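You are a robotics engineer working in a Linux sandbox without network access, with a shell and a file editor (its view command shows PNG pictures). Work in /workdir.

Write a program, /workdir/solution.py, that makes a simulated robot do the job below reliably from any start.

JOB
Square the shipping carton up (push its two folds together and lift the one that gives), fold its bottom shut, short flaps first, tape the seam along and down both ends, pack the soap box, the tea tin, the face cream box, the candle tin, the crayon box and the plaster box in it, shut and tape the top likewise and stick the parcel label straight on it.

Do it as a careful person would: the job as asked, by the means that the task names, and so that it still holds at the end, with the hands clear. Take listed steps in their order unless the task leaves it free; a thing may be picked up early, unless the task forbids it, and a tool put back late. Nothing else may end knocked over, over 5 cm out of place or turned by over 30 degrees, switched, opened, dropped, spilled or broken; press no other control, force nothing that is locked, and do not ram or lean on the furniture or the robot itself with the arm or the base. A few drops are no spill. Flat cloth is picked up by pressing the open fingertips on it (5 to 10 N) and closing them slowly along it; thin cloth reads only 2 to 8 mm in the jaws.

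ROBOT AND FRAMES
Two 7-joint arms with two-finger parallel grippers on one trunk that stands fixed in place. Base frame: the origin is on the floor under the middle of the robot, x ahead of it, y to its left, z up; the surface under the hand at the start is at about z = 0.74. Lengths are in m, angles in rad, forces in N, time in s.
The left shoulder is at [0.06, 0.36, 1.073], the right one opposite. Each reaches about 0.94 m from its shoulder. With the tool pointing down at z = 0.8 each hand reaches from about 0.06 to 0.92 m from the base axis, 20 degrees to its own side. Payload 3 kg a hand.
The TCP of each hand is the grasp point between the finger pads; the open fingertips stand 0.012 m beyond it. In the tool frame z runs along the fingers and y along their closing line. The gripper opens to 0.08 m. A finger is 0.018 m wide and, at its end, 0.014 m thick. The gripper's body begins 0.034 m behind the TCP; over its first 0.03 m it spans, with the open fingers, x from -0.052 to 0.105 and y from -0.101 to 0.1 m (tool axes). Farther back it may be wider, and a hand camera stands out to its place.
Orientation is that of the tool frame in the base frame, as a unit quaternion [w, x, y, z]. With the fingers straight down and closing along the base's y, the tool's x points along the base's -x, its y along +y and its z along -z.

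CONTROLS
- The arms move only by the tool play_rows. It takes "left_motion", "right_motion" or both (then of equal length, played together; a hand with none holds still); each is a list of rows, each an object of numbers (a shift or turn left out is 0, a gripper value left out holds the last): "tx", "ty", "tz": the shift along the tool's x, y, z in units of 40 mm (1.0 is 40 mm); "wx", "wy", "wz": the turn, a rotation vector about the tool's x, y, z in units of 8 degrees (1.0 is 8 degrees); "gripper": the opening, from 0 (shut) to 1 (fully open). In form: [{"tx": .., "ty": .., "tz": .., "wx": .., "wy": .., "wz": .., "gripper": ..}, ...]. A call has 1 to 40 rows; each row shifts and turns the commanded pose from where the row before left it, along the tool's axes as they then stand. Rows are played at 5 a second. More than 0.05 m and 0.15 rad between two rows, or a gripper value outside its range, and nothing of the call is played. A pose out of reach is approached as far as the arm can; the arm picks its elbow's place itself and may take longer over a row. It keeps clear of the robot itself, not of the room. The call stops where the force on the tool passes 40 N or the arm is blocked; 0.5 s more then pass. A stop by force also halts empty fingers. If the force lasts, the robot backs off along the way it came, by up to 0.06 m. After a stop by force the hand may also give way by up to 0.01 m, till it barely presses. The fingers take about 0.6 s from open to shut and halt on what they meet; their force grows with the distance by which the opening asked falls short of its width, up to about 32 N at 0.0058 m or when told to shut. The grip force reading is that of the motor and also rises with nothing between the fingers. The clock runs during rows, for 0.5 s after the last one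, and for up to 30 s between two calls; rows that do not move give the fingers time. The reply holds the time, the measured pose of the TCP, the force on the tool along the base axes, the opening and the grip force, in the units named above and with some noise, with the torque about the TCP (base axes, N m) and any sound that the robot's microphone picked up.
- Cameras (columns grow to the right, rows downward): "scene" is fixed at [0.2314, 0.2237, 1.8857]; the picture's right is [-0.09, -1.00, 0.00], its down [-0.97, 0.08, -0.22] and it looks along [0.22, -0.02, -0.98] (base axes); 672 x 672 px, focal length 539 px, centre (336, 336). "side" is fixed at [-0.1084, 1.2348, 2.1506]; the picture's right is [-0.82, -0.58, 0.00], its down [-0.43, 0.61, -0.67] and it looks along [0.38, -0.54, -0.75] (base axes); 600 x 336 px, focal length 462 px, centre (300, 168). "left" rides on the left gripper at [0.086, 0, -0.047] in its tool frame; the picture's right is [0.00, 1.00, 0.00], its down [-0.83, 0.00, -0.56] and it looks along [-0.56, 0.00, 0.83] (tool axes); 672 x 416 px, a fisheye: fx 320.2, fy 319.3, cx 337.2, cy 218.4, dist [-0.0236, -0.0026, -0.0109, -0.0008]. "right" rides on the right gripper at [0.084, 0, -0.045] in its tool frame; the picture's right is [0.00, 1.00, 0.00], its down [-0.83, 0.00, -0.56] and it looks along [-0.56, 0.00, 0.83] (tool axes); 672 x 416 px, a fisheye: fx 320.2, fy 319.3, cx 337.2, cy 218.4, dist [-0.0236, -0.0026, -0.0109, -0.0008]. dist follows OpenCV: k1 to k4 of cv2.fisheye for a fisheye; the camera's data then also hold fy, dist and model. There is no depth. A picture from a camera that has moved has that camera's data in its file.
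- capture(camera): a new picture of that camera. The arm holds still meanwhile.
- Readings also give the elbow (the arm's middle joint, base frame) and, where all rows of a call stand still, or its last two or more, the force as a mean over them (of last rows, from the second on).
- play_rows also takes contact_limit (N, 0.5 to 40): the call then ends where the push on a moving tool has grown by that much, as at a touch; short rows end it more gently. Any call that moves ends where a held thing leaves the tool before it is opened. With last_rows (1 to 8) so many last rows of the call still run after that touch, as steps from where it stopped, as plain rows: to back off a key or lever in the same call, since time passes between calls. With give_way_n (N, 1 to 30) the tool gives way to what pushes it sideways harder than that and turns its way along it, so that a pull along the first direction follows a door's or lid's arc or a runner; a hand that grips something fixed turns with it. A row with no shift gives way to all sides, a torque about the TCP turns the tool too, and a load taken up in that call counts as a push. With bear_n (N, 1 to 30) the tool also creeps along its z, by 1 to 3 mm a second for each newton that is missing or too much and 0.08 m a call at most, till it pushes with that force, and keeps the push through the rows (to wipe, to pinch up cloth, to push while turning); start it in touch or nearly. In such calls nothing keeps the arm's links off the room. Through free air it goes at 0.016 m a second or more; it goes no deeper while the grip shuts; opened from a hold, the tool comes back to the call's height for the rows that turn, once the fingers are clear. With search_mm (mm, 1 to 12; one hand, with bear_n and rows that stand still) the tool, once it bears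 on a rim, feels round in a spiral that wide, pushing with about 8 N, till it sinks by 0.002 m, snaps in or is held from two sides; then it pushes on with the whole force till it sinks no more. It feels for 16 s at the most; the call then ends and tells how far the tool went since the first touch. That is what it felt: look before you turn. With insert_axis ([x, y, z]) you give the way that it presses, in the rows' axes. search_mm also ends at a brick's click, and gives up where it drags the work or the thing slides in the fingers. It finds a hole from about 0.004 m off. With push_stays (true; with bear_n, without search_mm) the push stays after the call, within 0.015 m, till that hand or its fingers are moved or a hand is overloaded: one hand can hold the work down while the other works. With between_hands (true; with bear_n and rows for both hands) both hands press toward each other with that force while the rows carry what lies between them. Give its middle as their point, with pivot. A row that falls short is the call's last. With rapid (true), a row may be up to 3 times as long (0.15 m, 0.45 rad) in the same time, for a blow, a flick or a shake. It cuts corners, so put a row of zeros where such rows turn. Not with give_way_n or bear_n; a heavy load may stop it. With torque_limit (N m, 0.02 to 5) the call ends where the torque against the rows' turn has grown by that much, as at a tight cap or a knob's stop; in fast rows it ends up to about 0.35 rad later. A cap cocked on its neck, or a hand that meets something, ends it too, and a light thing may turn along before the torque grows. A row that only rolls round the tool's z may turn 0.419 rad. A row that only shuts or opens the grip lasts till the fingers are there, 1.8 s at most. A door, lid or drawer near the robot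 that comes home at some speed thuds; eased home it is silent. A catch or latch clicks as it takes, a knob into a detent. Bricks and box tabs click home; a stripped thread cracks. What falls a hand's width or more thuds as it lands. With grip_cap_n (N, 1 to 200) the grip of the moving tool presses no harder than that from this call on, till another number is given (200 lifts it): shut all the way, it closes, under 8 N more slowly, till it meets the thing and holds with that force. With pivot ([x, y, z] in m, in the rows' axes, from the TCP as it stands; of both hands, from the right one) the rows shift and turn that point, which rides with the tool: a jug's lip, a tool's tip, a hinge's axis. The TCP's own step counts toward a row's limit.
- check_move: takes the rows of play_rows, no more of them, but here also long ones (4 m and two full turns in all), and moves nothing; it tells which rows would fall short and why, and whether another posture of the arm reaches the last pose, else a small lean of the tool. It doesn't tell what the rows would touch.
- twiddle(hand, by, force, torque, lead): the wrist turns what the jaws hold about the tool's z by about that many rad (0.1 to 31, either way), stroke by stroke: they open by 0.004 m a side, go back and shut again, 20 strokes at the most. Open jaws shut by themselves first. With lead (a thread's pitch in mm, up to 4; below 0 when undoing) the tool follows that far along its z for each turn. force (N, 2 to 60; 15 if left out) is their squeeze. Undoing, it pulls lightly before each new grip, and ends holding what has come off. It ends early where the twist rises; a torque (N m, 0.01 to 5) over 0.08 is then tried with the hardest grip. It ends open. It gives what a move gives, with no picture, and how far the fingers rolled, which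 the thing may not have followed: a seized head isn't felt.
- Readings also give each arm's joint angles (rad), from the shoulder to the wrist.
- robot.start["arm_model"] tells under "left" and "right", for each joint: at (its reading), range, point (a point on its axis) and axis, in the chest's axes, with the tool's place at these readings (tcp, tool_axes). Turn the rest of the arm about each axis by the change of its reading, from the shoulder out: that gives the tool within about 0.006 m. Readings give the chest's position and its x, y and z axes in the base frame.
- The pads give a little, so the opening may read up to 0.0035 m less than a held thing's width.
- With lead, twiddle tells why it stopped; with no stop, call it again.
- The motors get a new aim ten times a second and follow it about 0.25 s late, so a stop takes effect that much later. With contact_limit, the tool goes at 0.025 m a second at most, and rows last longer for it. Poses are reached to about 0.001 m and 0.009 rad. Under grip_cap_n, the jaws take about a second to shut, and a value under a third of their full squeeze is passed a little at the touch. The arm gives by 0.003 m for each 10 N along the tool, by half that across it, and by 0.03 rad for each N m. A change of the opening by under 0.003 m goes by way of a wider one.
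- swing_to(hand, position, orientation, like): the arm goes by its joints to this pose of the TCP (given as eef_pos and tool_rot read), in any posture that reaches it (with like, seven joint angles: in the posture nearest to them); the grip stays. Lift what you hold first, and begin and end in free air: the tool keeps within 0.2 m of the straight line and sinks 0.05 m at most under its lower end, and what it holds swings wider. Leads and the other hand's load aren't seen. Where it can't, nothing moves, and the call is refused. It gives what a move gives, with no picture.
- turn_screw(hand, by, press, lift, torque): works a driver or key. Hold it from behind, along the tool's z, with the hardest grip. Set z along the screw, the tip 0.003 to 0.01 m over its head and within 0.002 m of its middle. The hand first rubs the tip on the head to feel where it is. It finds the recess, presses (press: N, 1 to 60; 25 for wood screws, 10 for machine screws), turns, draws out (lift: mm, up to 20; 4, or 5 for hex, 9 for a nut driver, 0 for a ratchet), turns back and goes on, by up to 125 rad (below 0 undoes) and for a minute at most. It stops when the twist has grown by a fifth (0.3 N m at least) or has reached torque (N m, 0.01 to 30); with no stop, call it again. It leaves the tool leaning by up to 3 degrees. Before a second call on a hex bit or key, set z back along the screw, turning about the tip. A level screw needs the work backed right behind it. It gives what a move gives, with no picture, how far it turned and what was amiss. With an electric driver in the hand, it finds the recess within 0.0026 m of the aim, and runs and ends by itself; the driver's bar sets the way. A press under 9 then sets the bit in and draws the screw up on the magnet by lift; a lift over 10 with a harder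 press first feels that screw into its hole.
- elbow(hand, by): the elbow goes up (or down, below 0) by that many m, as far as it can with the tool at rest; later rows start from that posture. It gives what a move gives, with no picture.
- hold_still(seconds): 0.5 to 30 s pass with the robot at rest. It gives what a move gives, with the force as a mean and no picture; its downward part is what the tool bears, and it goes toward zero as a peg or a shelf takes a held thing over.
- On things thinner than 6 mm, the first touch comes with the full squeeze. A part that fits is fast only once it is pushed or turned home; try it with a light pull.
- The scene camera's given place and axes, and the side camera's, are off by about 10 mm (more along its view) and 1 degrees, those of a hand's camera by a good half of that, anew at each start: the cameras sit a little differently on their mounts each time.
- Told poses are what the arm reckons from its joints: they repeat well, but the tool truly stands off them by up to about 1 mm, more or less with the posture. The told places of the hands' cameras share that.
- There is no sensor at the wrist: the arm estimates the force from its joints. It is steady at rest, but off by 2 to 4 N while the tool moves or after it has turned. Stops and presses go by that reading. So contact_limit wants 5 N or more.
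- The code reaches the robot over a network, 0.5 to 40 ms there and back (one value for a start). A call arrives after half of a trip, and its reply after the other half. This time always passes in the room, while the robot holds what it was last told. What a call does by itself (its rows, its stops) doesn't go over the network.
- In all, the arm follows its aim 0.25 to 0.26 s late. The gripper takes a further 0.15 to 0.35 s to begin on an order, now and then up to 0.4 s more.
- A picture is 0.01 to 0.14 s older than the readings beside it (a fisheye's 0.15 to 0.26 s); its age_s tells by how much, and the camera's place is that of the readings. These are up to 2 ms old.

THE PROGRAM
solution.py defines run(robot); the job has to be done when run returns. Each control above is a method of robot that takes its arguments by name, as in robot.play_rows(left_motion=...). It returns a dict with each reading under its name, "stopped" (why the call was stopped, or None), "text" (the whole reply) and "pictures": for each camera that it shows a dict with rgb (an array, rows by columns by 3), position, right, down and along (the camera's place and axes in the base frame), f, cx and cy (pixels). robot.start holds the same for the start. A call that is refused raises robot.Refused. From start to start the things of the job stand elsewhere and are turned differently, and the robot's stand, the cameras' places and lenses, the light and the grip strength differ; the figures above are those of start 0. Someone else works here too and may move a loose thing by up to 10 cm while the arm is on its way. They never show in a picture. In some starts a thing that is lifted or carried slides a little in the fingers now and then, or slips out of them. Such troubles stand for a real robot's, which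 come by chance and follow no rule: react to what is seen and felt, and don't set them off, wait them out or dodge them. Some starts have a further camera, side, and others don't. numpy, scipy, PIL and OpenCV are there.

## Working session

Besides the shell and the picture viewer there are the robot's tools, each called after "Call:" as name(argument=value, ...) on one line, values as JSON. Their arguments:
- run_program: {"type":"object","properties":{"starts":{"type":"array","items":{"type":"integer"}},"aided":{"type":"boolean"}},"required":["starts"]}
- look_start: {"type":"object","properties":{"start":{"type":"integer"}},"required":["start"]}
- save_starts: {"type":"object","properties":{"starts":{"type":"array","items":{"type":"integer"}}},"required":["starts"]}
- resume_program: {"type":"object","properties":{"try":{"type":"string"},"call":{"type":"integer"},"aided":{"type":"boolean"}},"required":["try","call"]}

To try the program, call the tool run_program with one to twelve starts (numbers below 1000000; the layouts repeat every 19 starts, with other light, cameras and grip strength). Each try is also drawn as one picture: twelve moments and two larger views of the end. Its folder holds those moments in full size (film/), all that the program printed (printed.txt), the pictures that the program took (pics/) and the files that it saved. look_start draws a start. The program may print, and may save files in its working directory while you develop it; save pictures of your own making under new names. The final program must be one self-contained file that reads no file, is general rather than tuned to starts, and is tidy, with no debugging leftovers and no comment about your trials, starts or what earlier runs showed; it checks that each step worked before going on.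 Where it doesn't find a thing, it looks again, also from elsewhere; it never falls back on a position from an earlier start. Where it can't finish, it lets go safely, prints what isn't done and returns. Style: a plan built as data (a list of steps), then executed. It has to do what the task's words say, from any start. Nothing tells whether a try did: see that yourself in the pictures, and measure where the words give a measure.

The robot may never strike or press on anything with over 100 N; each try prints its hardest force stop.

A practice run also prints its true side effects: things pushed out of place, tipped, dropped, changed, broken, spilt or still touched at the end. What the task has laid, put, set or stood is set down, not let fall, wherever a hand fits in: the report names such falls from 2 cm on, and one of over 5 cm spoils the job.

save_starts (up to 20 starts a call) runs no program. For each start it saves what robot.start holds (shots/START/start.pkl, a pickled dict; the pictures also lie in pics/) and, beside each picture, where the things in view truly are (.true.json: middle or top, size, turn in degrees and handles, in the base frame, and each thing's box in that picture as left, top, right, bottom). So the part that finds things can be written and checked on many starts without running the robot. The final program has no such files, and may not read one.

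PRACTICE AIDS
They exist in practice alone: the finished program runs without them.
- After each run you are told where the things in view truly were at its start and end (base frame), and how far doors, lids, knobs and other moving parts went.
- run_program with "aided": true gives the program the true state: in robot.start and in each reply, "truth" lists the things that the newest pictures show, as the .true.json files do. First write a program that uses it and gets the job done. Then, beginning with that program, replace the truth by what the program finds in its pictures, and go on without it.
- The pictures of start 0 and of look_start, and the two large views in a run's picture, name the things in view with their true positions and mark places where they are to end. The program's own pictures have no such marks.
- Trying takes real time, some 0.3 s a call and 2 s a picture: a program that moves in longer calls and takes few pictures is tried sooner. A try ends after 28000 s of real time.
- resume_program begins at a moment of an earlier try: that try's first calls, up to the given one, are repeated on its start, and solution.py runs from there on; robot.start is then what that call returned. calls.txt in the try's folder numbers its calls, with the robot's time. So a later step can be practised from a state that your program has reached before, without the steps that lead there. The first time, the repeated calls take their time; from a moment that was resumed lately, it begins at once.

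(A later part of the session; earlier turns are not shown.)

Call:
run_program(starts=[54,56,68,69,70,71,72,55], aided=true)

```text
start 54: the program ran to its end; ended at 917 s after 528 calls; force stops 0; side effects: none; picture: runs/070_start54/film.png
truly, at the start (base frame, m): shipping carton middle [0.383, 0.132, 0.742], turned -74.0 degrees; soap box middle [0.592, 0.394, 0.758], turned 171.0 degrees; shipping carton inside top [0.34, 0.119, 0.828], turned -74.0 degrees; tea tin middle [0.495, 0.415, 0.765], turned -172.0 degrees; face cream box middle [0.397, 0.437, 0.765], turned 164.0 degrees; candle tin middle [0.611, 0.478, 0.761], turned 133.0 degrees; crayon box middle [0.513, 0.499, 0.754], turned 166.0 degrees; plaster box middle [0.415, 0.521, 0.757], turned 172.0 degrees; parcel label middle [0.496, -0.378, 0.815], turned -83.0 degrees; carton leaflet middle [0.749, 0.056, 0.873], turned -80.0 degrees; shipping carton back top flap middle [0.52, -0.007, 0.752], turned to 0.0 degrees (shut 90.0, open 0.0); picking tray middle [0.504, 0.457, 0.747], turned 168.0 degrees; shipping carton front top flap middle [0.474, 0.157, 0.742], turned to 0.0 degrees (shut 90.0, open 0.0); shipping carton back wall middle [0.429, -0.032, 0.752], turned to 178.0 degrees (shut 90.0, open 0.0); shipping carton left top flap middle [0.46, 0.19, 0.749], turned to 0.0 degrees (shut 90.0, open 0.0); shipping carton left wall middle [0.374, 0.165, 0.749], turned to 2.0 degrees (shut 90.0, open 0.0)
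truly, at the end (base frame, m): shipping carton middle [0.376, 0.222, 0.792], turned 19.0 degrees; soap box middle [0.491, 0.128, 0.761], turned 106.0 degrees; shipping carton inside top [0.404, 0.14, 0.748], turned 19.0 degrees; tea tin middle [0.47, 0.207, 0.768], turned -161.0 degrees; face cream box middle [0.316, 0.155, 0.768], turned -177.0 degrees; candle tin middle [0.39, 0.175, 0.76], turned 135.0 degrees; crayon box middle [0.33, 0.077, 0.757], turned 108.0 degrees; plaster box middle [0.415, 0.103, 0.756], turned 107.0 degrees; parcel label middle [0.412, 0.1, 0.845], turned -71.0 degrees; shipping carton front top flap middle [0.39, 0.182, 0.843], turned to 90.1 degrees (shut 90.0, open 0.0); shipping carton left top flap middle [0.331, 0.116, 0.839], turned to 89.8 degrees (shut 90.0, open 0.0); shipping carton back top flap middle [0.422, 0.1, 0.843], turned to 90.1 degrees (shut 90.0, open 0.0); shipping carton right top flap middle [0.481, 0.165, 0.839], turned to 89.8 degrees (shut 90.0, open 0.0); shipping carton left wall middle [0.29, 0.102, 0.792], turned to 88.7 degrees (shut 90.0, open 0.0); shipping carton back wall middle [0.435, 0.059, 0.792], turned to 91.3 degrees (shut 90.0, open 0.0); shipping carton right wall middle [0.521, 0.18, 0.792], turned to 88.7 degrees (shut 90.0, open 0.0)
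truly, parts that move: shipping carton back top flap turns from 90 (shut) to 0 (open) degrees: 0 at the start, -85.8 to 90.3 on the way, 90.1 at the end; shipping carton front top flap turns from 90 (shut) to 0 (open) degrees: 0 at the start, -86.5 to 90.3 on the way, 90.1 at the end; shipping carton back wall turns from 90 (shut) to 0 (open) degrees: 178 at the start, 45 to 178 on the way, 91.3 at the end; shipping carton left top flap turns from 90 (shut) to 0 (open) degrees: 0 at the start, -88.3 to 116.2 on the way, 89.8 at the end; shipping carton left wall turns from 90 (shut) to 0 (open) degrees: 2 at the start, 2 to 135 on the way, 88.7 at the end; shipping carton back bottom flap turns from 90 (shut) to 0 (open) degrees: 0 at the start, -1.3 to 90.3 on the way, 90 at the end; shipping carton right top flap turns from 90 (shut) to 0 (open) degrees: -0 at the start, -90.3 to 114.8 on the way, 89.8 at the end; shipping carton right bottom flap turns from 90 (shut) to 0 (open) degrees: -0 at the start, -0 to 125.7 on the way, 89.7 at the end
flaws [] left 0

start 56: the program ran to its end; ended at 137 s after 90 calls; force stops 5, the hardest at 40 N; side effects: none; picture: runs/070_start56/film.png
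truly, at the start (base frame, m): shipping carton middle [0.377, 0.271, 0.742], turned -3.0 degrees; soap box middle [0.645, 0.472, 0.758], turned 168.0 degrees; shipping carton inside top [0.374, 0.226, 0.828], turned -3.0 degrees; tea tin middle [0.549, 0.498, 0.765], turned -175.0 degrees; face cream box middle [0.452, 0.524, 0.765], turned 161.0 degrees; candle tin middle [0.668, 0.555, 0.761], turned 130.0 degrees; crayon box middle [0.571, 0.581, 0.754], turned 163.0 degrees; plaster box middle [0.474, 0.607, 0.757], turned 169.0 degrees; parcel label middle [0.474, -0.378, 0.815], turned -85.0 degrees; blue tape gun middle [0.443, -0.157, 0.769], turned 3.0 degrees; shipping carton back bottom flap middle [0.541, 0.167, 0.752], turned to 0.0 degrees (shut 90.0, open 0.0); picking tray middle [0.56, 0.539, 0.747], turned 165.0 degrees; shipping carton left top flap middle [0.347, 0.363, 0.749], turned to 0.0 degrees (shut 90.0, open 0.0); shipping carton front top flap middle [0.382, 0.364, 0.742], turned to 0.0 degrees (shut 90.0, open 0.0); shipping carton front bottom flap middle [0.371, 0.177, 0.742], turned to 0.0 degrees (shut 90.0, open 0.0); shipping carton left bottom flap middle [0.336, 0.183, 0.749], turned to 0.0 degrees (shut 90.0, open 0.0)
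truly, at the end (base frame, m): shipping carton middle [0.47, 0.242, 0.742], turned -81.0 degrees; soap box middle [0.645, 0.472, 0.758], turned 168.0 degrees; shipping carton inside top [0.426, 0.235, 0.828], turned -81.0 degrees; tea tin middle [0.549, 0.498, 0.765], turned -175.0 degrees; face cream box middle [0.452, 0.524, 0.765], turned 161.0 degrees; candle tin middle [0.668, 0.555, 0.761], turned 130.0 degrees; crayon box middle [0.571, 0.581, 0.754], turned 163.0 degrees; plaster box middle [0.474, 0.607, 0.757], turned 169.0 degrees; parcel label middle [0.474, -0.378, 0.815], turned -85.0 degrees; shipping carton left wall middle [0.464, 0.277, 0.749], turned to 2.0 degrees (shut 90.0, open 0.0); shipping carton back bottom flap middle [0.403, 0.06, 0.751], turned to 0.4 degrees (shut 90.0, open 0.0); shipping carton left top flap middle [0.553, 0.291, 0.749], turned to 0.0 degrees (shut 90.0, open 0.0); shipping carton front top flap middle [0.562, 0.257, 0.742], turned to 0.1 degrees (shut 90.0, open 0.0); shipping carton left bottom flap middle [0.376, 0.263, 0.749], turned to 0.0 degrees (shut 90.0, open 0.0); shipping carton back wall middle [0.496, 0.075, 0.752], turned to 178.0 degrees (shut 90.0, open 0.0); shipping carton front bottom flap middle [0.377, 0.228, 0.742], turned to 0.1 degrees (shut 90.0, open 0.0)
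truly, parts that move: shipping carton back bottom flap turns from 90 (shut) to 0 (open) degrees: 0 at the start, 0 to 0.4 on the way, 0.4 at the end; shipping carton left top flap turns from 90 (shut) to 0 (open) degrees: 0 at the start, 0 to 0 on the way, 0 at the end; shipping carton front top flap turns from 90 (shut) to 0 (open) degrees: 0 at the start, 0 to 0.1 on the way, 0.1 at the end; shipping carton front bottom flap turns from 90 (shut) to 0 (open) degrees: 0 at the start, 0 to 0.1 on the way, 0.1 at the end; shipping carton left bottom flap turns from 90 (shut) to 0 (open) degrees: 0 at the start, 0 to 0 on the way, 0 at the end; shipping carton back top flap turns from 90 (shut) to 0 (open) degrees: 0 at the start, 0 to 0 on the way, 0 at the end; shipping carton left wall turns from 90 (shut) to 0 (open) degrees: 2 at the start, 2 to 2 on the way, 2 at the end; shipping carton back wall turns from 90 (shut) to 0 (open) degrees: 178 at the start, 178 to 178 on the way, 178 at the end
trouble 2 #26 lay_out:1739>reach:509 stopped in row 1 (right hand): the force on the tool passed its limit 
trouble 2 #35 lay_out:1742>reach:509 stopped in row 2 (right hand): the force on the tool passed its limit 
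trouble 2 #44 lay_out:1742>reach:509 stopped in row 2 (right hand): the force on the tool passed its limit 
trouble 2 #56 lay_out:1742>reach:509 stopped in row 3 (left hand): the force on the tool passed its limit a
trouble 2 #64 lay_out:1739>reach:509 stopped in row 1 (right hand): the force on the tool passed its limit 
trouble 2 #86 lay_out:1750 the flat carton has not followed the hands
flaws [] left 37

start 68: the program ran to its end; ended at 921 s after 520 calls; force stops 0; side effects: tape gun is still touched; picture: runs/070_start68/film.png
truly, at the start (base frame, m): shipping carton middle [0.617, 0.268, 0.742], turned -90.0 degrees; soap box middle [0.74, 0.682, 0.758], turned -112.0 degrees; shipping carton inside top [0.573, 0.267, 0.828], turned -90.0 degrees; tea tin middle [0.698, 0.591, 0.765], turned -95.0 degrees; face cream box middle [0.656, 0.5, 0.765], turned -119.0 degrees; candle tin middle [0.662, 0.718, 0.761], turned -150.0 degrees; crayon box middle [0.62, 0.627, 0.754], turned -117.0 degrees; plaster box middle [0.578, 0.536, 0.757], turned -111.0 degrees; parcel label middle [0.598, -0.27, 0.815], turned -105.0 degrees; shipping carton back bottom flap middle [0.525, 0.097, 0.752], turned to 0.0 degrees (shut 90.0, open 0.0); picking tray middle [0.659, 0.609, 0.747], turned -115.0 degrees; shipping carton left bottom flap middle [0.527, 0.302, 0.749], turned to 0.0 degrees (shut 90.0, open 0.0); blue tape gun middle [0.578, -0.095, 0.769], turned -2.0 degrees; shipping carton back wall middle [0.618, 0.098, 0.752], turned to 178.0 degrees (shut 90.0, open 0.0); shipping carton front bottom flap middle [0.523, 0.267, 0.742], turned to 0.0 degrees (shut 90.0, open 0.0); shipping carton left wall middle [0.617, 0.303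, 0.749], turned to 2.0 degrees (shut 90.0, open 0.0)
truly, at the end (base frame, m): shipping carton middle [0.476, 0.165, 0.792], turned 6.0 degrees; soap box middle [0.574, 0.048, 0.761], turned -85.0 degrees; shipping carton inside top [0.486, 0.079, 0.748], turned 6.0 degrees; tea tin middle [0.567, 0.128, 0.768], turned -81.0 degrees; face cream box middle [0.392, 0.109, 0.768], turned -100.0 degrees; candle tin middle [0.479, 0.115, 0.76], turned -146.0 degrees; crayon box middle [0.401, 0.029, 0.757], turned -82.0 degrees; plaster box middle [0.489, 0.04, 0.756], turned -84.0 degrees; parcel label middle [0.598, -0.27, 0.815], turned -105.0 degrees; blue tape gun middle [0.303, 0.056, 0.961], turned 9.0 degrees; shipping carton left top flap middle [0.408, 0.07, 0.839], turned to 90.0 degrees (shut 90.0, open 0.0); shipping carton left wall middle [0.365, 0.065, 0.792], turned to 89.5 degrees (shut 90.0, open 0.0); shipping carton front top flap middle [0.481, 0.122, 0.843], turned to 90.2 degrees (shut 90.0, open 0.0); shipping carton right top flap middle [0.565, 0.088, 0.839], turned to 90.0 degrees (shut 90.0, open 0.0); shipping carton back top flap middle [0.492, 0.036, 0.843], turned to 90.2 degrees (shut 90.0, open 0.0); shipping carton left bottom flap middle [0.408, 0.07, 0.745], turned to 89.7 degrees (shut 90.0, open 0.0)
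truly, parts that move: shipping carton back bottom flap turns from 90 (shut) to 0 (open) degrees: 0 at the start, -1 to 90.3 on the way, 90 at the end; shipping carton left bottom flap turns from 90 (shut) to 0 (open) degrees: 0 at the start, 0 to 127.4 on the way, 89.7 at the end; shipping carton back wall turns from 90 (shut) to 0 (open) degrees: 178 at the start, 45 to 178 on the way, 90.5 at the end; shipping carton front bottom flap turns from 90 (shut) to 0 (open) degrees: 0 at the start, -0.7 to 90.3 on the way, 90 at the end; shipping carton left wall turns from 90 (shut) to 0 (open) degrees: 2 at the start, 2 to 135 on the way, 89.5 at the end; shipping carton back top flap turns from 90 (shut) to 0 (open) degrees: 0 at the start, -87.1 to 90.3 on the way, 90.2 at the end; shipping carton left top flap turns from 90 (shut) to 0 (open) degrees: 0 at the start, -90.4 to 115.3 on the way, 90 at the end; shipping carton right bottom flap turns from 90 (shut) to 0 (open) degrees: -0 at the start, -0 to 124.1 on the way, 89.7 at the end
trouble 27 #444 fold_long:1959>bear:496 an arm fell short
trouble 32 #507 return_gun:2191>lower_gun:2117 the right arm finds no clear way
trouble 32 #509 return_gun:2191>lower_gun:2117 the right arm finds no clear way
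trouble 32 #511 return_gun:2191>lower_gun:2117 the right arm finds no clear way
trouble 32 #513 return_gun:2191>lower_gun:2117 the right arm finds no clear way
trouble 32 #515 return_gun:2191>lower_gun:2117 the right arm finds no clear way
trouble 32 #517 return_gun:2191>lower_gun:2117 the right arm finds no clear way
flaws [] left 7

start 69: the program ran to its end; ended at 798 s after 486 calls; force stops 1, the hardest at 40 N; side effects: none; picture: runs/070_start69/film.png
truly, at the start (base frame, m): shipping carton middle [0.573, 0.151, 0.742], turned -93.0 degrees; soap box middle [0.839, 0.377, 0.758], turned 170.0 degrees; shipping carton inside top [0.529, 0.153, 0.828], turned -93.0 degrees; tea tin middle [0.741, 0.399, 0.765], turned -173.0 degrees; face cream box middle [0.644, 0.421, 0.765], turned 163.0 degrees; candle tin middle [0.858, 0.461, 0.761], turned 132.0 degrees; crayon box middle [0.76, 0.483, 0.754], turned 165.0 degrees; plaster box middle [0.663, 0.505, 0.757], turned 171.0 degrees; parcel label middle [0.641, -0.369, 0.815], turned -101.0 degrees; shipping carton back wall middle [0.563, -0.019, 0.752], turned to 178.0 degrees (shut 90.0, open 0.0); shipping carton back top flap middle [0.657, -0.024, 0.752], turned to 0.0 degrees (shut 90.0, open 0.0); shipping carton back bottom flap middle [0.47, -0.014, 0.752], turned to 0.0 degrees (shut 90.0, open 0.0); blue tape gun middle [0.586, -0.202, 0.769], turned -9.0 degrees; shipping carton front top flap middle [0.667, 0.145, 0.742], turned to 0.0 degrees (shut 90.0, open 0.0); shipping carton left wall middle [0.575, 0.186, 0.749], turned to 2.0 degrees (shut 90.0, open 0.0); shipping carton left top flap middle [0.665, 0.18, 0.749], turned to 0.0 degrees (shut 90.0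, open 0.0)
truly, at the end (base frame, m): shipping carton middle [0.502, 0.177, 0.792], turned 4.0 degrees; soap box middle [0.593, 0.062, 0.761], turned 94.0 degrees; shipping carton inside top [0.509, 0.091, 0.748], turned 4.0 degrees; tea tin middle [0.592, 0.136, 0.768], turned -167.0 degrees; face cream box middle [0.417, 0.127, 0.768], turned 169.0 degrees; candle tin middle [0.503, 0.129, 0.76], turned 136.0 degrees; crayon box middle [0.421, 0.05, 0.757], turned 94.0 degrees; plaster box middle [0.508, 0.056, 0.756], turned 93.0 degrees; parcel label middle [0.514, 0.053, 0.845], turned -86.0 degrees; shipping carton back top flap middle [0.514, 0.047, 0.843], turned to 90.1 degrees (shut 90.0, open 0.0); shipping carton front top flap middle [0.506, 0.134, 0.843], turned to 90.1 degrees (shut 90.0, open 0.0); shipping carton left top flap middle [0.431, 0.085, 0.839], turned to 89.8 degrees (shut 90.0, open 0.0); shipping carton back wall middle [0.517, 0.004, 0.792], turned to 90.6 degrees (shut 90.0, open 0.0); shipping carton left wall middle [0.388, 0.081, 0.792], turned to 89.4 degrees (shut 90.0, open 0.0); shipping carton right top flap middle [0.588, 0.097, 0.839], turned to 89.8 degrees (shut 90.0, open 0.0); shipping carton left bottom flap middle [0.431, 0.085, 0.745], turned to 89.7 degrees (shut 90.0, open 0.0)
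truly, parts that move: shipping carton back wall turns from 90 (shut) to 0 (open) degrees: 178 at the start, 45 to 178 on the way, 90.6 at the end; shipping carton back top flap turns from 90 (shut) to 0 (open) degrees: 0 at the start, -85.4 to 90.3 on the way, 90.1 at the end; shipping carton back bottom flap turns from 90 (shut) to 0 (open) degrees: 0 at the start, -1.4 to 90.3 on the way, 90 at the end; shipping carton front top flap turns from 90 (shut) to 0 (open) degrees: 0 at the start, -87.3 to 90.3 on the way, 90.1 at the end; shipping carton left wall turns from 90 (shut) to 0 (open) degrees: 2 at the start, 2 to 135 on the way, 89.4 at the end; shipping carton left top flap turns from 90 (shut) to 0 (open) degrees: 0 at the start, -89.9 to 117 on the way, 89.8 at the end; shipping carton front bottom flap turns from 90 (shut) to 0 (open) degrees: 0 at the start, -1.5 to 90.3 on the way, 90 at the end; shipping carton left bottom flap turns from 90 (shut) to 0 (open) degrees: 0 at the start, 0 to 122.1 on the way, 89.7 at the end
trouble 36 #449 lay_label:2389>retreat:492 stopped in row 2 (left hand): the force on the tool passed its limit a
flaws [] left 0

start 70: the program ran to its end; ended at 819 s after 502 calls; force stops 0; side effects: none; picture: runs/070_start70/film.png
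truly, at the start (base frame, m): shipping carton middle [0.583, 0.21, 0.742], turned -90.0 degrees; soap box middle [0.805, 0.63, 0.758], turned -57.0 degrees; shipping carton inside top [0.538, 0.21, 0.828], turned -90.0 degrees; tea tin middle [0.855, 0.544, 0.765], turned -40.0 degrees; face cream box middle [0.905, 0.457, 0.765], turned -64.0 degrees; candle tin middle [0.731, 0.587, 0.761], turned -95.0 degrees; crayon box middle [0.781, 0.5, 0.754], turned -62.0 degrees; plaster box middle [0.831, 0.414, 0.757], turned -56.0 degrees; parcel label middle [0.632, -0.33, 0.815], turned -90.0 degrees; shipping carton back wall middle [0.583, 0.04, 0.752], turned to 178.0 degrees (shut 90.0, open 0.0); blue tape gun middle [0.598, -0.175, 0.769], turned 0.0 degrees; shipping carton back top flap middle [0.677, 0.04, 0.752], turned to 0.0 degrees (shut 90.0, open 0.0); shipping carton back bottom flap middle [0.489, 0.04, 0.752], turned to 0.0 degrees (shut 90.0, open 0.0); shipping carton left bottom flap middle [0.493, 0.245, 0.749], turned to 0.0 degrees (shut 90.0, open 0.0); shipping carton front bottom flap middle [0.489, 0.21, 0.742], turned to 0.0 degrees (shut 90.0, open 0.0); label feeder middle [0.658, -0.33, 0.777], turned -90.0 degrees
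truly, at the end (base frame, m): shipping carton middle [0.55, 0.13, 0.792], turned -2.0 degrees; soap box middle [0.622, 0.002, 0.761], turned -95.0 degrees; shipping carton inside top [0.546, 0.044, 0.748], turned -2.0 degrees; tea tin middle [0.639, 0.083, 0.768], turned -20.0 degrees; face cream box middle [0.464, 0.088, 0.768], turned -17.0 degrees; candle tin middle [0.551, 0.081, 0.76], turned -97.0 degrees; crayon box middle [0.459, 0.01, 0.757], turned -93.0 degrees; plaster box middle [0.548, 0.006, 0.756], turned -93.0 degrees; parcel label middle [0.54, 0.004, 0.845], turned -92.0 degrees; shipping carton back top flap middle [0.55, 0.0, 0.843], turned to 90.1 degrees (shut 90.0, open 0.0); shipping carton front top flap middle [0.548, 0.087, 0.843], turned to 90.1 degrees (shut 90.0, open 0.0); shipping carton left top flap middle [0.47, 0.047, 0.839], turned to 89.8 degrees (shut 90.0, open 0.0); shipping carton back wall middle [0.548, -0.043, 0.792], turned to 91.8 degrees (shut 90.0, open 0.0); shipping carton left wall middle [0.427, 0.048, 0.792], turned to 88.2 degrees (shut 90.0, open 0.0); shipping carton right top flap middle [0.627, 0.039, 0.839], turned to 89.8 degrees (shut 90.0, open 0.0); shipping carton back bottom flap middle [0.55, 0.0, 0.742], turned to 90.0 degrees (shut 90.0, open 0.0)
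truly, parts that move: shipping carton back wall turns from 90 (shut) to 0 (open) degrees: 178 at the start, 45 to 178 on the way, 91.8 at the end; shipping carton back top flap turns from 90 (shut) to 0 (open) degrees: 0 at the start, -87.1 to 90.3 on the way, 90.1 at the end; shipping carton back bottom flap turns from 90 (shut) to 0 (open) degrees: 0 at the start, -1.2 to 90.3 on the way, 90 at the end; shipping carton left bottom flap turns from 90 (shut) to 0 (open) degrees: 0 at the start, 0 to 125.1 on the way, 89.7 at the end; shipping carton front bottom flap turns from 90 (shut) to 0 (open) degrees: 0 at the start, -0.9 to 90.3 on the way, 90 at the end; shipping carton left wall turns from 90 (shut) to 0 (open) degrees: 2 at the start, 2 to 135 on the way, 88.2 at the end; shipping carton left top flap turns from 90 (shut) to 0 (open) degrees: 0 at the start, -90.9 to 117.5 on the way, 89.8 at the end; shipping carton right wall turns from 90 (shut) to 0 (open) degrees: 2 at the start, 2 to 88.6 on the way, 88.2 at the end
flaws [] left 0

start 71: the program ran to its end; ended at 1025 s after 586 calls; force stops 0; side effects: none; picture: runs/070_start71/film.png
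truly, at the start (base frame, m): shipping carton middle [0.533, 0.26, 0.742], turned -90.0 degrees; soap box middle [0.626, 0.625, 0.758], turned -125.0 degrees; shipping carton inside top [0.488, 0.26, 0.828], turned -90.0 degrees; tea tin middle [0.565, 0.546, 0.765], turned -108.0 degrees; face cream box middle [0.504, 0.467, 0.765], turned -132.0 degrees; candle tin middle [0.558, 0.677, 0.761], turned -163.0 degrees; crayon box middle [0.497, 0.598, 0.754], turned -130.0 degrees; plaster box middle [0.436, 0.519, 0.757], turned -124.0 degrees; parcel label middle [0.582, -0.28, 0.815], turned -90.0 degrees; blue tape gun middle [0.548, -0.125, 0.769], turned 0.0 degrees; shipping carton back wall middle [0.533, 0.09, 0.752], turned to 178.0 degrees (shut 90.0, open 0.0); shipping carton back top flap middle [0.627, 0.09, 0.752], turned to 0.0 degrees (shut 90.0, open 0.0); shipping carton back bottom flap middle [0.439, 0.09, 0.752], turned to 0.0 degrees (shut 90.0, open 0.0); shipping carton left bottom flap middle [0.443, 0.295, 0.749], turned to 0.0 degrees (shut 90.0, open 0.0); picking tray middle [0.531, 0.572, 0.747], turned -128.0 degrees; shipping carton front bottom flap middle [0.439, 0.26, 0.742], turned to 0.0 degrees (shut 90.0, open 0.0)
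truly, at the end (base frame, m): shipping carton middle [0.464, 0.182, 0.792], turned 6.0 degrees; soap box middle [0.562, 0.065, 0.761], turned -84.0 degrees; shipping carton inside top [0.473, 0.095, 0.748], turned 6.0 degrees; tea tin middle [0.556, 0.142, 0.768], turned -94.0 degrees; face cream box middle [0.381, 0.123, 0.768], turned 172.0 degrees; candle tin middle [0.468, 0.129, 0.76], turned -157.0 degrees; crayon box middle [0.39, 0.046, 0.757], turned -84.0 degrees; plaster box middle [0.477, 0.054, 0.756], turned -84.0 degrees; parcel label middle [0.479, 0.055, 0.845], turned -85.0 degrees; shipping carton front top flap middle [0.469, 0.139, 0.843], turned to 90.1 degrees (shut 90.0, open 0.0); shipping carton back top flap middle [0.481, 0.052, 0.843], turned to 90.1 degrees (shut 90.0, open 0.0); shipping carton left top flap middle [0.397, 0.088, 0.839], turned to 89.8 degrees (shut 90.0, open 0.0); shipping carton back wall middle [0.486, 0.009, 0.792], turned to 91.2 degrees (shut 90.0, open 0.0); shipping carton right top flap middle [0.553, 0.103, 0.839], turned to 89.8 degrees (shut 90.0, open 0.0); shipping carton left wall middle [0.354, 0.083, 0.792], turned to 88.8 degrees (shut 90.0, open 0.0); shipping carton front bottom flap middle [0.469, 0.139, 0.742], turned to 90.0 degrees (shut 90.0, open 0.0)
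truly, parts that move: shipping carton back wall turns from 90 (shut) to 0 (open) degrees: 178 at the start, 45 to 178 on the way, 91.2 at the end; shipping carton back top flap turns from 90 (shut) to 0 (open) degrees: 0 at the start, -86.4 to 90.3 on the way, 90.1 at the end; shipping carton back bottom flap turns from 90 (shut) to 0 (open) degrees: 0 at the start, -1.3 to 90.3 on the way, 90 at the end; shipping carton left bottom flap turns from 90 (shut) to 0 (open) degrees: 0 at the start, 0 to 127.4 on the way, 89.7 at the end; shipping carton front bottom flap turns from 90 (shut) to 0 (open) degrees: 0 at the start, -0.9 to 90.3 on the way, 90 at the end; shipping carton left wall turns from 90 (shut) to 0 (open) degrees: 2 at the start, 2 to 135 on the way, 88.8 at the end; shipping carton left top flap turns from 90 (shut) to 0 (open) degrees: 0 at the start, -89.8 to 115.8 on the way, 89.8 at the end; shipping carton front top flap turns from 90 (shut) to 0 (open) degrees: 0 at the start, -86.7 to 90.3 on the way, 90.1 at the end
trouble 27 #442 fold_long:1958>go:484 an arm fell short
flaws [] left 0

start 72: the program ran to its end; ended at 934 s after 593 calls; force stops 1, the hardest at 40 N; side effects: none; picture: runs/070_start72/film.png
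truly, at the start (base frame, m): shipping carton middle [0.521, 0.142, 0.742], turned -74.0 degrees; soap box middle [0.526, 0.513, 0.758], turned -15.0 degrees; shipping carton inside top [0.478, 0.13, 0.828], turned -74.0 degrees; tea tin middle [0.621, 0.482, 0.765], turned 2.0 degrees; face cream box middle [0.715, 0.45, 0.765], turned -22.0 degrees; candle tin middle [0.499, 0.432, 0.761], turned -53.0 degrees; crayon box middle [0.593, 0.4, 0.754], turned -20.0 degrees; plaster box middle [0.688, 0.369, 0.757], turned -14.0 degrees; parcel label middle [0.532, -0.429, 0.815], turned -83.0 degrees; picking tray middle [0.607, 0.441, 0.747], turned -18.0 degrees; shipping carton back wall middle [0.566, -0.022, 0.752], turned to 178.0 degrees (shut 90.0, open 0.0); shipping carton left bottom flap middle [0.425, 0.151, 0.749], turned to 0.0 degrees (shut 90.0, open 0.0); shipping carton back top flap middle [0.657, 0.003, 0.752], turned to 0.0 degrees (shut 90.0, open 0.0); shipping carton left wall middle [0.512, 0.176, 0.749], turned to 2.0 degrees (shut 90.0, open 0.0); carton leaflet middle [0.839, -0.027, 0.873], turned -86.0 degrees; shipping carton back bottom flap middle [0.476, -0.047, 0.752], turned to 0.0 degrees (shut 90.0, open 0.0)
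truly, at the end (base frame, m): shipping carton middle [0.388, 0.216, 0.792], turned 13.0 degrees; soap box middle [0.499, 0.111, 0.761], turned 101.0 degrees; shipping carton inside top [0.407, 0.132, 0.748], turned 13.0 degrees; tea tin middle [0.484, 0.19, 0.768], turned 21.0 degrees; face cream box middle [0.314, 0.152, 0.768], turned -1.0 degrees; candle tin middle [0.4, 0.169, 0.76], turned -56.0 degrees; crayon box middle [0.33, 0.073, 0.757], turned -76.0 degrees; plaster box middle [0.415, 0.092, 0.756], turned -78.0 degrees; parcel label middle [0.414, 0.092, 0.845], turned -77.0 degrees; shipping carton front top flap middle [0.397, 0.174, 0.843], turned to 90.1 degrees (shut 90.0, open 0.0); shipping carton left top flap middle [0.332, 0.115, 0.839], turned to 89.8 degrees (shut 90.0, open 0.0); shipping carton back top flap middle [0.42, 0.09, 0.843], turned to 90.1 degrees (shut 90.0, open 0.0); shipping carton right top flap middle [0.486, 0.149, 0.839], turned to 89.8 degrees (shut 90.0, open 0.0); shipping carton left wall middle [0.29, 0.105, 0.792], turned to 88.7 degrees (shut 90.0, open 0.0); shipping carton back wall middle [0.43, 0.048, 0.792], turned to 91.3 degrees (shut 90.0, open 0.0); shipping carton right wall middle [0.528, 0.159, 0.792], turned to 88.7 degrees (shut 90.0, open 0.0)
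truly, parts that move: shipping carton back wall turns from 90 (shut) to 0 (open) degrees: 178 at the start, 45 to 178 on the way, 91.3 at the end; shipping carton left bottom flap turns from 90 (shut) to 0 (open) degrees: 0 at the start, 0 to 126.1 on the way, 89.7 at the end; shipping carton back top flap turns from 90 (shut) to 0 (open) degrees: 0 at the start, -86.6 to 90.3 on the way, 90.1 at the end; shipping carton left wall turns from 90 (shut) to 0 (open) degrees: 2 at the start, 2 to 135 on the way, 88.7 at the end; shipping carton back bottom flap turns from 90 (shut) to 0 (open) degrees: 0 at the start, -1.2 to 90.3 on the way, 90 at the end; shipping carton front bottom flap turns from 90 (shut) to 0 (open) degrees: 0 at the start, -2.3 to 90.3 on the way, 90 at the end; shipping carton left top flap turns from 90 (shut) to 0 (open) degrees: 0 at the start, -89.6 to 117.1 on the way, 89.8 at the end; shipping carton right bottom flap turns from 90 (shut) to 0 (open) degrees: -0 at the start, -0 to 125.7 on the way, 89.7 at the end
trouble 19 #244 pack:2323>stow:2279 the tea tin is not between the fingers
trouble 23 #380 pack:2323>stow:2279 the plaster box is not between the fingers
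flaws [] left 0

start 55: the program ran to its end; ended at 621 s after 413 calls; force stops 0; side effects: goods candle is still touched; picture: runs/070_start55/film.png
truly, at the start (base frame, m): shipping carton middle [0.579, 0.1, 0.742], turned -69.0 degrees; soap box middle [0.603, 0.444, 0.758], turned 36.0 degrees; shipping carton inside top [0.537, 0.084, 0.828], turned -69.0 degrees; tea tin middle [0.687, 0.498, 0.765], turned 53.0 degrees; face cream box middle [0.771, 0.552, 0.765], turned 29.0 degrees; candle tin middle [0.649, 0.372, 0.761], turned -2.0 degrees; crayon box middle [0.734, 0.426, 0.754], turned 31.0 degrees; plaster box middle [0.818, 0.48, 0.757], turned 37.0 degrees; parcel label middle [0.675, -0.432, 0.815], turned -85.0 degrees; shipping carton back wall middle [0.64, -0.059, 0.752], turned to 178.0 degrees (shut 90.0, open 0.0); shipping carton back top flap middle [0.727, -0.025, 0.752], turned to 0.0 degrees (shut 90.0, open 0.0); shipping carton back bottom flap middle [0.552, -0.093, 0.752], turned to 0.0 degrees (shut 90.0, open 0.0); shipping carton front top flap middle [0.666, 0.133, 0.742], turned to 0.0 degrees (shut 90.0, open 0.0); shipping carton left wall middle [0.566, 0.132, 0.749], turned to 2.0 degrees (shut 90.0, open 0.0); shipping carton left top flap middle [0.65, 0.165, 0.749], turned to 0.0 degrees (shut 90.0, open 0.0); shipping carton front bottom flap middle [0.491, 0.066, 0.742], turned to 0.0 degrees (shut 90.0, open 0.0)
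truly, at the end (base frame, m): shipping carton middle [0.574, 0.117, 0.792], turned -8.0 degrees; soap box middle [0.631, 0.432, 0.758], turned 35.0 degrees; shipping carton inside top [0.562, 0.031, 0.748], turned -8.0 degrees; tea tin middle [0.687, 0.498, 0.765], turned 53.0 degrees; face cream box middle [0.771, 0.552, 0.765], turned 29.0 degrees; candle tin middle [0.651, 0.372, 0.761], turned -2.0 degrees; crayon box middle [0.734, 0.426, 0.754], turned 31.0 degrees; plaster box middle [0.818, 0.48, 0.757], turned 37.0 degrees; parcel label middle [0.675, -0.432, 0.815], turned -85.0 degrees; picking tray middle [0.71, 0.462, 0.747], turned 33.0 degrees; shipping carton back top flap middle [0.547, -0.086, 0.873], turned to -45.7 degrees (shut 90.0, open 0.0); shipping carton front top flap middle [0.578, 0.148, 0.873], turned to -45.7 degrees (shut 90.0, open 0.0); shipping carton left top flap middle [0.41, 0.052, 0.868], turned to -48.0 degrees (shut 90.0, open 0.0); folded teal t-shirt middle [0.77, 0.77, 0.771], turned -89.0 degrees; shipping carton back wall middle [0.551, -0.055, 0.792], turned to 90.6 degrees (shut 90.0, open 0.0); folded teal t-shirt middle [0.773, 0.774, 0.75], turned -91.0 degrees
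truly, parts that move: shipping carton back wall turns from 90 (shut) to 0 (open) degrees: 178 at the start, 45 to 178 on the way, 90.6 at the end; shipping carton back top flap turns from 90 (shut) to 0 (open) degrees: 0 at the start, -86.5 to 1.2 on the way, -45.7 at the end; shipping carton back bottom flap turns from 90 (shut) to 0 (open) degrees: 0 at the start, -0.9 to 90.3 on the way, 90 at the end; shipping carton front top flap turns from 90 (shut) to 0 (open) degrees: 0 at the start, -86.6 to 0.4 on the way, -45.7 at the end; shipping carton left wall turns from 90 (shut) to 0 (open) degrees: 2 at the start, 2 to 135 on the way, 89.4 at the end; shipping carton left top flap turns from 90 (shut) to 0 (open) degrees: 0 at the start, -90.6 to 0 on the way, -48 at the end; shipping carton front bottom flap turns from 90 (shut) to 0 (open) degrees: 0 at the start, -1.5 to 90.3 on the way, 90.2 at the end; shipping carton left bottom flap turns from 90 (shut) to 0 (open) degrees: 0 at the start, 0 to 124.6 on the way, 89.9 at the end
trouble 18 #202 pack:2323>stow:2279 the soap box is not between the fingers
trouble 18 #242 pack:2323>stow:2279 the soap box is not between the fingers
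trouble 18 #289 pack:2323>stow:2279 the soap box is not between the fingers
trouble 18 #329 pack:2323>stow:2279 the soap box is not between the fingers
trouble 18 #372 pack:2323>stow:2279 the soap box is not between the fingers
trouble 18 #412 pack:2323>stow:2279 the soap box is not between the fingers
flaws [] left 21
```

```bash
cd /workdir; cp -r src bak/src_1240; dev/lg 070_start55 18 18 | cut -c1-190 | head -34; dev/sum 070_start72 | cut -c1-170; grep -v total /tmp/fuzz.txt | cut -c1-170
```

```text
--- 070_start55
== 18 pack the soap box (call 194,cpu 54,12:04)
 #195 play11 t=343.6 L(.609,.449,.854) F(-0,0,-0) o61.8 R(.445,-.169,1.125) F(-4,-2,-0) o80.1 | 
ITEM soap (.600,.445,35) err [-3. 1. 0.] -1
 #198 play1 t=345.7 R(.445,-.169,1.125) F(-4,-2,0) o80.1 | 
 #199 play1 t=347.2 L(.607,.450,.809) F(-1,-2,-1) o61.8 | soapb=631,432,758,35,0 
 #200 play1 t=349.1 L(.607,.451,.785) F(1,0,1) o62.0 | STOP stopped in row 1 (left hand): the force on the tool changed by as much as was asked; the commanded pose now li
FINGERS 19 q.41
TROUBLE pack:2323>stow:2279
Trouble in the step 'pack the soap box': the soap box is not between the fingers
 #204 play13 t=353.3 L(.607,.450,.985) F(1,1,-2) o61.8 R(.445,-.169,1.125) F(-2,-0,1) o80.1 | 
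 #205 play11 t=356.1 L(.480,.168,1.053) F(1,1,1) o61.8 R(.481,-.108,1.054) F(-1,-1,0) o80.1 | 
CARTON (.562,.032,-8) sk -0 [-50 -50 -48 -46] moved [2. 0.] err [-1. 1.] 0 0 3
== 18 pack the soap box (call 208,cpu 59,12:04)
 #209 play5 t=362.5 L(.556,.004,.938) F(1,1,-1) o61.8 R(.445,-.167,1.126) F(-2,-1,1) o80.1 | 
INSIDE .00
 #212 play12 t=366.6 L(.420,.500,1.181) F(3,-2,1) o61.8 R(.419,-.071,1.180) F(1,1,-1) o80.1 | 
 #216 play5 t=370.2 L(.500,.550,1.141) F(4,-0,3) o61.8 R(.517,.100,1.141) F(-0,2,-3) o80.1 | 
 #220 play8 t=373.4 L(.501,.670,1.141) F(2,0,1) o61.8 R(.498,-.051,1.161) F(2,-0,-4) o80.1 | 
 #224 play11 t=378.2 L(.500,.370,1.160) F(2,-2,2) o61.8 R(.519,-.230,1.120) F(1,3,-3) o80.1 | 
 #228 play10 t=381.9 L(.519,.250,1.160) F(2,-0,1) o61.8 R(.449,-.150,1.161) F(-0,2,0) o80.1 | 
ITEM soap (.631,.433,34) (.075,.048,.028) err [-0. 1. 0.] -1
 #232 play7 t=389.6 L(.604,.434,.932) F(3,-0,1) o61.8 | folded=770,770,771,-89,0 
 #235 play9 t=393.1 L(.622,.458,.932) F(2,-1,0) o61.8 | folded=773,774,750,-91,0 
ITEM soap (.629,.432,35) (.075,.048,.028) err [-2. 0. 0.] 0
 #238 play5 t=396.6 R(.446,-.167,1.125) F(-1,0,1) o80.1 | 
 #239 play9 t=399.0 L(.635,.438,.808) F(2,1,1) o61.8 | 
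 #240 play1 t=400.7 L(.635,.438,.790) F(-1,-0,-1) o62.0 | STOP stopped in row 1 (left hand): the force on the tool changed by as much as was asked; the commanded pose now li
FINGERS 2 q.71
TROUBLE pack:2323>stow:2279
Trouble in the step 'pack the soap box': the soap box is not between the fingers
 #244 play13 t=405.0 L(.635,.437,.990) F(-0,0,-2) o61.8 R(.446,-.168,1.125) F(-1,-0,1) o80.1 | 
WAY left .03 swings 1 [-1.2 .5 1.2 2. -.5 1.1 -2.3] [ .4 -.3 0. 2.6 .3 .7 -.9]
 #245 play3 t=406.5 R(.481,-.106,1.055) F(-2,-1,-1) o80.1 | 
--- 070_start72
0: LABEL (.532,-.428,7) err [-0. 1.] 0
3: WAY right .32 0
3: #46 play2 t=79.9 R(.531,.165,.885) F(-1,1,2) o79.6 | C=526,127,742,-93,0 STOP stopped in row 2 (right hand): the force on the tool changed by as much as was asked; the
13: TAPE [] 0000146777778889 888888899988 9888888877761000
33: TAPE [] 0000001112122233 888889988889 6988888788888887
34: LABEL (.534,-.429,6) err [2. 0.] -1
34: #549 play1 t=871.0 R(.491,-.434,.842) F(-0,1,2) o.4 | parcel@r=-1,29,40 STOP stopped in row 1 (right hand) at 40 N
35: LABEL (.403,.091,12) err [-6. -1.] 0
38: LABEL (.414,.092,13) err [-0. 0.] 0
H I .84 .00 .36 .96 .46 .77 .00 .69 F 1q.67 23q.11 1q.55 0q.76 0q.56 1q.82 1q.74 1q.75
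100 27 fold the top's long flaps t=30 swings=2 cpu=4.7 {'arms': (-0.004, 'l4-4', 468)}  (0.520,0.084,-2)
102 NUDGE [0.085 0.185 0.05 ] (0.775,-0.140,-14)
102 1 make room for taping t=19 swings=0 cpu=0.4 {'l leaflet': (-0.053, 7, 211)}  (0.529,0.056,-73)
102 3 square the carton up t=33 swings=0 cpu=0.2 {'l tray': (-0.011, 7, 283), 'l items': (-0.005, 7, 283)}  (0.449,0.012,-90)
104 3 square the carton up t=0 swings=0 cpu=3.6  TROUBLE the right arm finds no clear way @[279] (0.563,0.337,-85)
106 27 fold the top's long flaps t=30 swings=2 cpu=4.8 {'arms': (-0.012, 'l5-4', 469)}  (0.486,0.097,2)
108 10 start the tape on the bottom's far end t=0 swings=0 cpu=4.4  TROUBLE the right arm finds no clear way @[646] (0.375,0.145,14)
110 3 square the carton up t=0 swings=0 cpu=3.5  TROUBLE the right arm finds no clear way @[279] (0.577,0.303,-95)
112 NUDGE [0.086 0.185 0.05 ] (0.702,-0.023,-3)
112 NUDGE [0.038 0.185 0.05 ] (0.711,-0.017,-6)
112 1 make room for taping t=39 swings=0 cpu=0.6 {'l leaflet': (-0.053, 7, 211)}  (0.376,0.050,-69)
112 10 start the tape on the bottom's far end t=15 swings=0 cpu=4.4 {'r leaflet': (-0.011, 7, 649)}  (0.434,0.103,7)
112 30 start the tape on the top's far end t=15 swings=0 cpu=3.7 {'r leaflet': (-0.04, 7, 649)}  (0.434,0.103,7)
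112 34 take the label t=14 swings=0 cpu=0.2 {'r miss': (-0.005, '', 863)}  (0.434,0.103,7)
112 35 hold it straight over the carton t=15 swings=2 cpu=0.2 {'r miss': (-0.005, '', 877, 868)}  (0.434,0.103,7)
116 NUDGE [0.056 0.07  0.05 ] (0.793,0.054,6)
116 1 make room for taping t=19 swings=0 cpu=0.3 {'l leaflet': (-0.038, 7, 211)}  (0.536,0.062,-85)
118 31 tape the top's seam and near end t=25 swings=1 cpu=0.4 {'r rack': (-0.005, 2, 690, 668)}  (0.419,0.133,10)
118 32 put the tape gun back t=18 swings=3 cpu=2.5 {'r rack': (-0.017, 2, 701, 627)}  (0.419,0.133,10)
122 3 square the carton up t=0 swings=0 cpu=3.8  TROUBLE the right arm finds no clear way @[279] (0.627,0.261,-95)
132 2 make room round the flat carton t=7 swings=0 cpu=1.4 {'r miss': (-0.019, '', 249)} TROUBLE an arm does not get to its work @[249] (0.568,0.156,-4)
101 10 start the tape on the bottom's far end t=0 swings=0 cpu=6.2  TROUBLE the right arm finds no clear way @[646] (0.418,0.152,10)
107 NUDGE [ 0.059 -0.02   0.05 ] (0.741,0.117,-15)
107 1 make room for taping t=29 swings=2 cpu=1.1 {'l leaflet': (-0.041, 7, 211)}  (0.420,0.205,-93)
111 NUDGE [0.066 0.185 0.05 ] (0.768,-0.043,2)
111 1 make room for taping t=19 swings=0 cpu=0.3 {'l leaflet': (-0.047, 7, 211)}  (0.481,0.026,-74)
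113 2 make room round the flat carton t=26 swings=2 cpu=6.3 {'arms': (-0.011, 'r7-7', 249)}  (0.450,0.141,-90)
115 35 hold it straight over the carton t=12 swings=1 cpu=0.2 {'r miss': (-0.013, '', 877, 868)}  (0.532,0.050,-4)
117 3 square the carton up t=43 swings=2 cpu=3.5 {'l tray': (-0.02, 7, 283)}  (0.471,0.216,-75)
117 10 start the tape on the bottom's far end t=0 swings=0 cpu=5.6  TROUBLE the right arm finds no clear way @[646] (0.375,0.145,14)
119 27 fold the top's long flaps t=30 swings=2 cpu=4.3 {'arms': (-0.012, 'l5-4', 469)}  (0.478,0.104,3)
121 3 square the carton up t=51 swings=4 cpu=4.7 {'l tray': (-0.02, 7, 283), 'r gun': (-0.004, 7, 283), 'l items': (-0.005, 7, 283)}  (0.399,0.163,-90)
121 32 put the tape gun back t=14 swings=2 cpu=3.1 {'r rack': (-0.011, 2, 701, 627)}  (0.375,0.145,14)
123 NUDGE [0.057 0.185 0.05 ] (0.731,0.024,4)
123 1 make room for taping t=29 swings=2 cpu=1.1 {'l leaflet': (-0.039, 7, 211)}  (0.409,0.291,-77)
125 27 fold the top's long flaps t=30 swings=2 cpu=5.8 {'arms': (-0.012, 'l5-4', 469)}  (0.486,0.097,2)
133 32 put the tape gun back t=29 swings=4 cpu=4.1 {'r rack': (-0.006, 2, 701, 627)}  (0.454,0.126,6)
137 10 start the tape on the bottom's far end t=18 swings=1 cpu=6.1 {'r rack': (-0.017, 3, 649)}  (0.478,0.104,3)
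137 11 tape the bottom's seam and near end t=23 swings=0 cpu=0.1 {'r rack': (-0.006, 2, 685, 668)}  (0.478,0.104,3)
137 12 put the tape gun back t=14 swings=2 cpu=3.1 {'r rack': (-0.007, 2, 701, 627)}  (0.478,0.104,3)
137 27 fold the top's long flaps t=30 swings=2 cpu=6.0 {'arms': (-0.012, 'l5-4', 469)}  (0.478,0.104,3)
```

```bash
cd /workdir && sed -n '/def grips/,/def label_place/p' src/h_job.py
```

```text
    def grips(self, item):
        """The ways to take an item so that it will stand level in the carton."""
        height, off = (item.size[2] - 0.008, -0.008) if item.side > 0 else (max(item.size[2] - 0.009, 0.015), 0.008)
        facing = pose(rotation=item_pose(item, 0, 0)[:3, :3])
        away = np.cross(unit((item.place[:3, 3] - self.rig.arms["left"].shoulder) * (1, 1, 0)), Z)
        for lean, angle in itertools.product((0, 6, 12), item.turns()):
            grip = item.place @ turn(Z, 90 + angle) @ shift(0, off * (item.size[0] > 0.04), height) @ facing
            yield lean, pose(grip[:3, 3], turn(away, lean)[:3, :3] @ grip[:3, :3])

    def best_grip(self, item):
        """The grip on the item that suits the arm and keeps clear of its neighbours, with a pose above it."""
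        rig, self.items[item.name] = self.rig, item
        rig.room["items"] = [each.box() for each in self.items.values() if each is not item]
        others, hand = rig.boxes(but=("tray", "table")), hand_balls(item.size[1] + 0.014)
        leans, grips = zip(*self.grips(item))
        swept = np.array([[placed(lifted(grip, z), hand) for z in sweep(0, 0.09, 0.02)] for grip in grips])
        costs = [lean / 150 + 20 * max(0.002 - gaps.min(), 0) for lean, gaps in zip(leans, clearance(swept, others))]
        return rig.easiest("left", [[lifted(grip, 0.09), grip] for grip in grips], costs)

    def see_item(self, item):
        """Looks for an item from over the place where it was."""
        self.rig.reach(self.best_grip(self.items[item.name]), self.watch("right", 0.46),
                       jaws={"left": item.size[1] + 0.014})
        return find_item([item], self.eyes.snap("left"), **table_area(self.table)) or self.seek_item(item)

    def seek_item(self, item):
        """Looks all over the table for an item that may have fallen, and then from close by."""
        rig, area = self.rig, table_area(self.table)
        views = self.eyes.corrected(self.look_round(vec(0, 0.05, 0.06)))
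        found = find_item(item.restings(), views, **area)
        if found is None:
            raise Trouble(f"the {item.name} is not to be seen")
        for bearings in ((0, 20, -20, 50), (-70, -50, -90, -120)):
            rig.reach(left=self.vantage("left", found.place[:3, 3], bearings, (65, 78), (0.26, 0.32)))
            views += self.eyes.snap("left")
        return find_item(item.restings(), views[-2:], **around(found.place, 0.12)) or found

    def pick(self, item):
        """Lifts the item; returns how high over its foot it is held."""
        rig, place, (length, width, height) = self.rig, item.place, item.size
        over, grip = self.best_grip(item)

        def lower(jaws=None):
            rig.reach(left=[lifted(grip, 0.045), grip], jaws=jaws)
            rig.go(left=grip, contact_limit=8)

        lower({"left": width + 0.014})
        found, quality = fit_item(item, self.eyes.snap("left"), place, 0.02)
        if apart(rig.tool("left"), grip)[0] > 0.004 or apart(found.place, place)[0] > 0.007 or quality < 0.25:
            raise Trouble(f"the {item.name} is not between the fingers")
        if abs(rig.jaws("left", 0) - width) > 0.008:
            raise Trouble(f"the {item.name} is not in the hand")
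        spare = np.maximum(vec(length, 0, height) / 2 - 0.024, 0)
        rig.load["left"] = placed(inv(grip) @ lifted(place, height / 2), np.array(beads(-spare, spare, 0.03)))
        self.put_down["left"] = lambda: rig.opening("left") > 0.01 and lower()
        rig.go(left=over)
        return grip[2, 3] - place[2, 3]

    def inside(self, item, *stations):
        return [self.carton.frame @ item_pose(item, *station) for station in stations]

    def stow(self, item):
        """Takes the item and stands it in the carton, by feel; all the way by feel, once anything has fallen in."""
        rig, held = self.rig, self.pick(item)
        over = (0, max(0.19, held + 0.15))
        rig.reach(left=self.inside(item, over, (0.026, 0.04, 12), (-0.019, 0.04, -5)))
        self.locate_carton("right")
        if rig.opening("left") < 0.01:
            raise Trouble(f"the {item.name} has slipped out")
        down = self.inside(item, over, (0, held + 0.085), (0, held + 0.04), (0.026, held + 0.026, 12),
                           (0.026, held - 0.005, 12))
        briskly = 2 if self.jumbled else 4
        rig.go(left=down[:briskly], speed=0.15)
        rig.go(left=down[briskly:], contact_limit=8)
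        on_floor = rig.opening("left") > 0.01 and rig.tool("left")[2, 3] < FLOOR + held + 0.012
        self.release("left", item.size[1] + 0.012)
        self.jumbled |= not on_floor
        if on_floor and item.row:
            self.push_home(item)
        else:
            rig.rise("left", by=0.025)
        rig.go(left=self.inside(item, (0, 0.19)))

    def push_home(self, item):
        """Pushes the item on to its end of the carton, by opening the fingers behind it."""
        rig, height = self.rig, item.size[2]
        high, low = height + 0.024, min(height, max(height - 0.026, 0.03))
        rig.go(left=self.inside(item, (0.02, high, 10)), speed=0.1)
        rig.go(left=self.inside(item, (-0.019, high, -5)), speed=0.05, jaws={"left": 0})
        if rig.go(left=self.inside(item, (-0.019, low, -5), (0.008, low)), contact_limit=12):
            rig.jaws("left", OPEN)
        else:
            self.jumbled = True
        rig.go(left=self.inside(item, (0, high)), jaws={"left": 0.06})

    def lies_inside(self, item):
        self.rig.reach(self.inside(item, (0, 0.19)), self.watch("right", 0.46))
        return share_inside(item, self.eyes.snap("left"), self.carton) > 0.2

    def pack(self, item):
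        again = item.name in self.tried
        self.tried.add(item.name)
        if again and self.lies_inside(item):
            self.jumbled = True
        else:
            item = self.seek_item(item) if again else self.see_item(item)
            self.rig.reach(right=self.watch("right", 0.46))
            self.stow(item)
            if not self.lies_inside(item):
                raise Trouble(f"the {item.name} is not seen in the carton")
        del self.items[item.name]

    # ------------------------------------------------------------------------ labelling

    def label_place(self):
```

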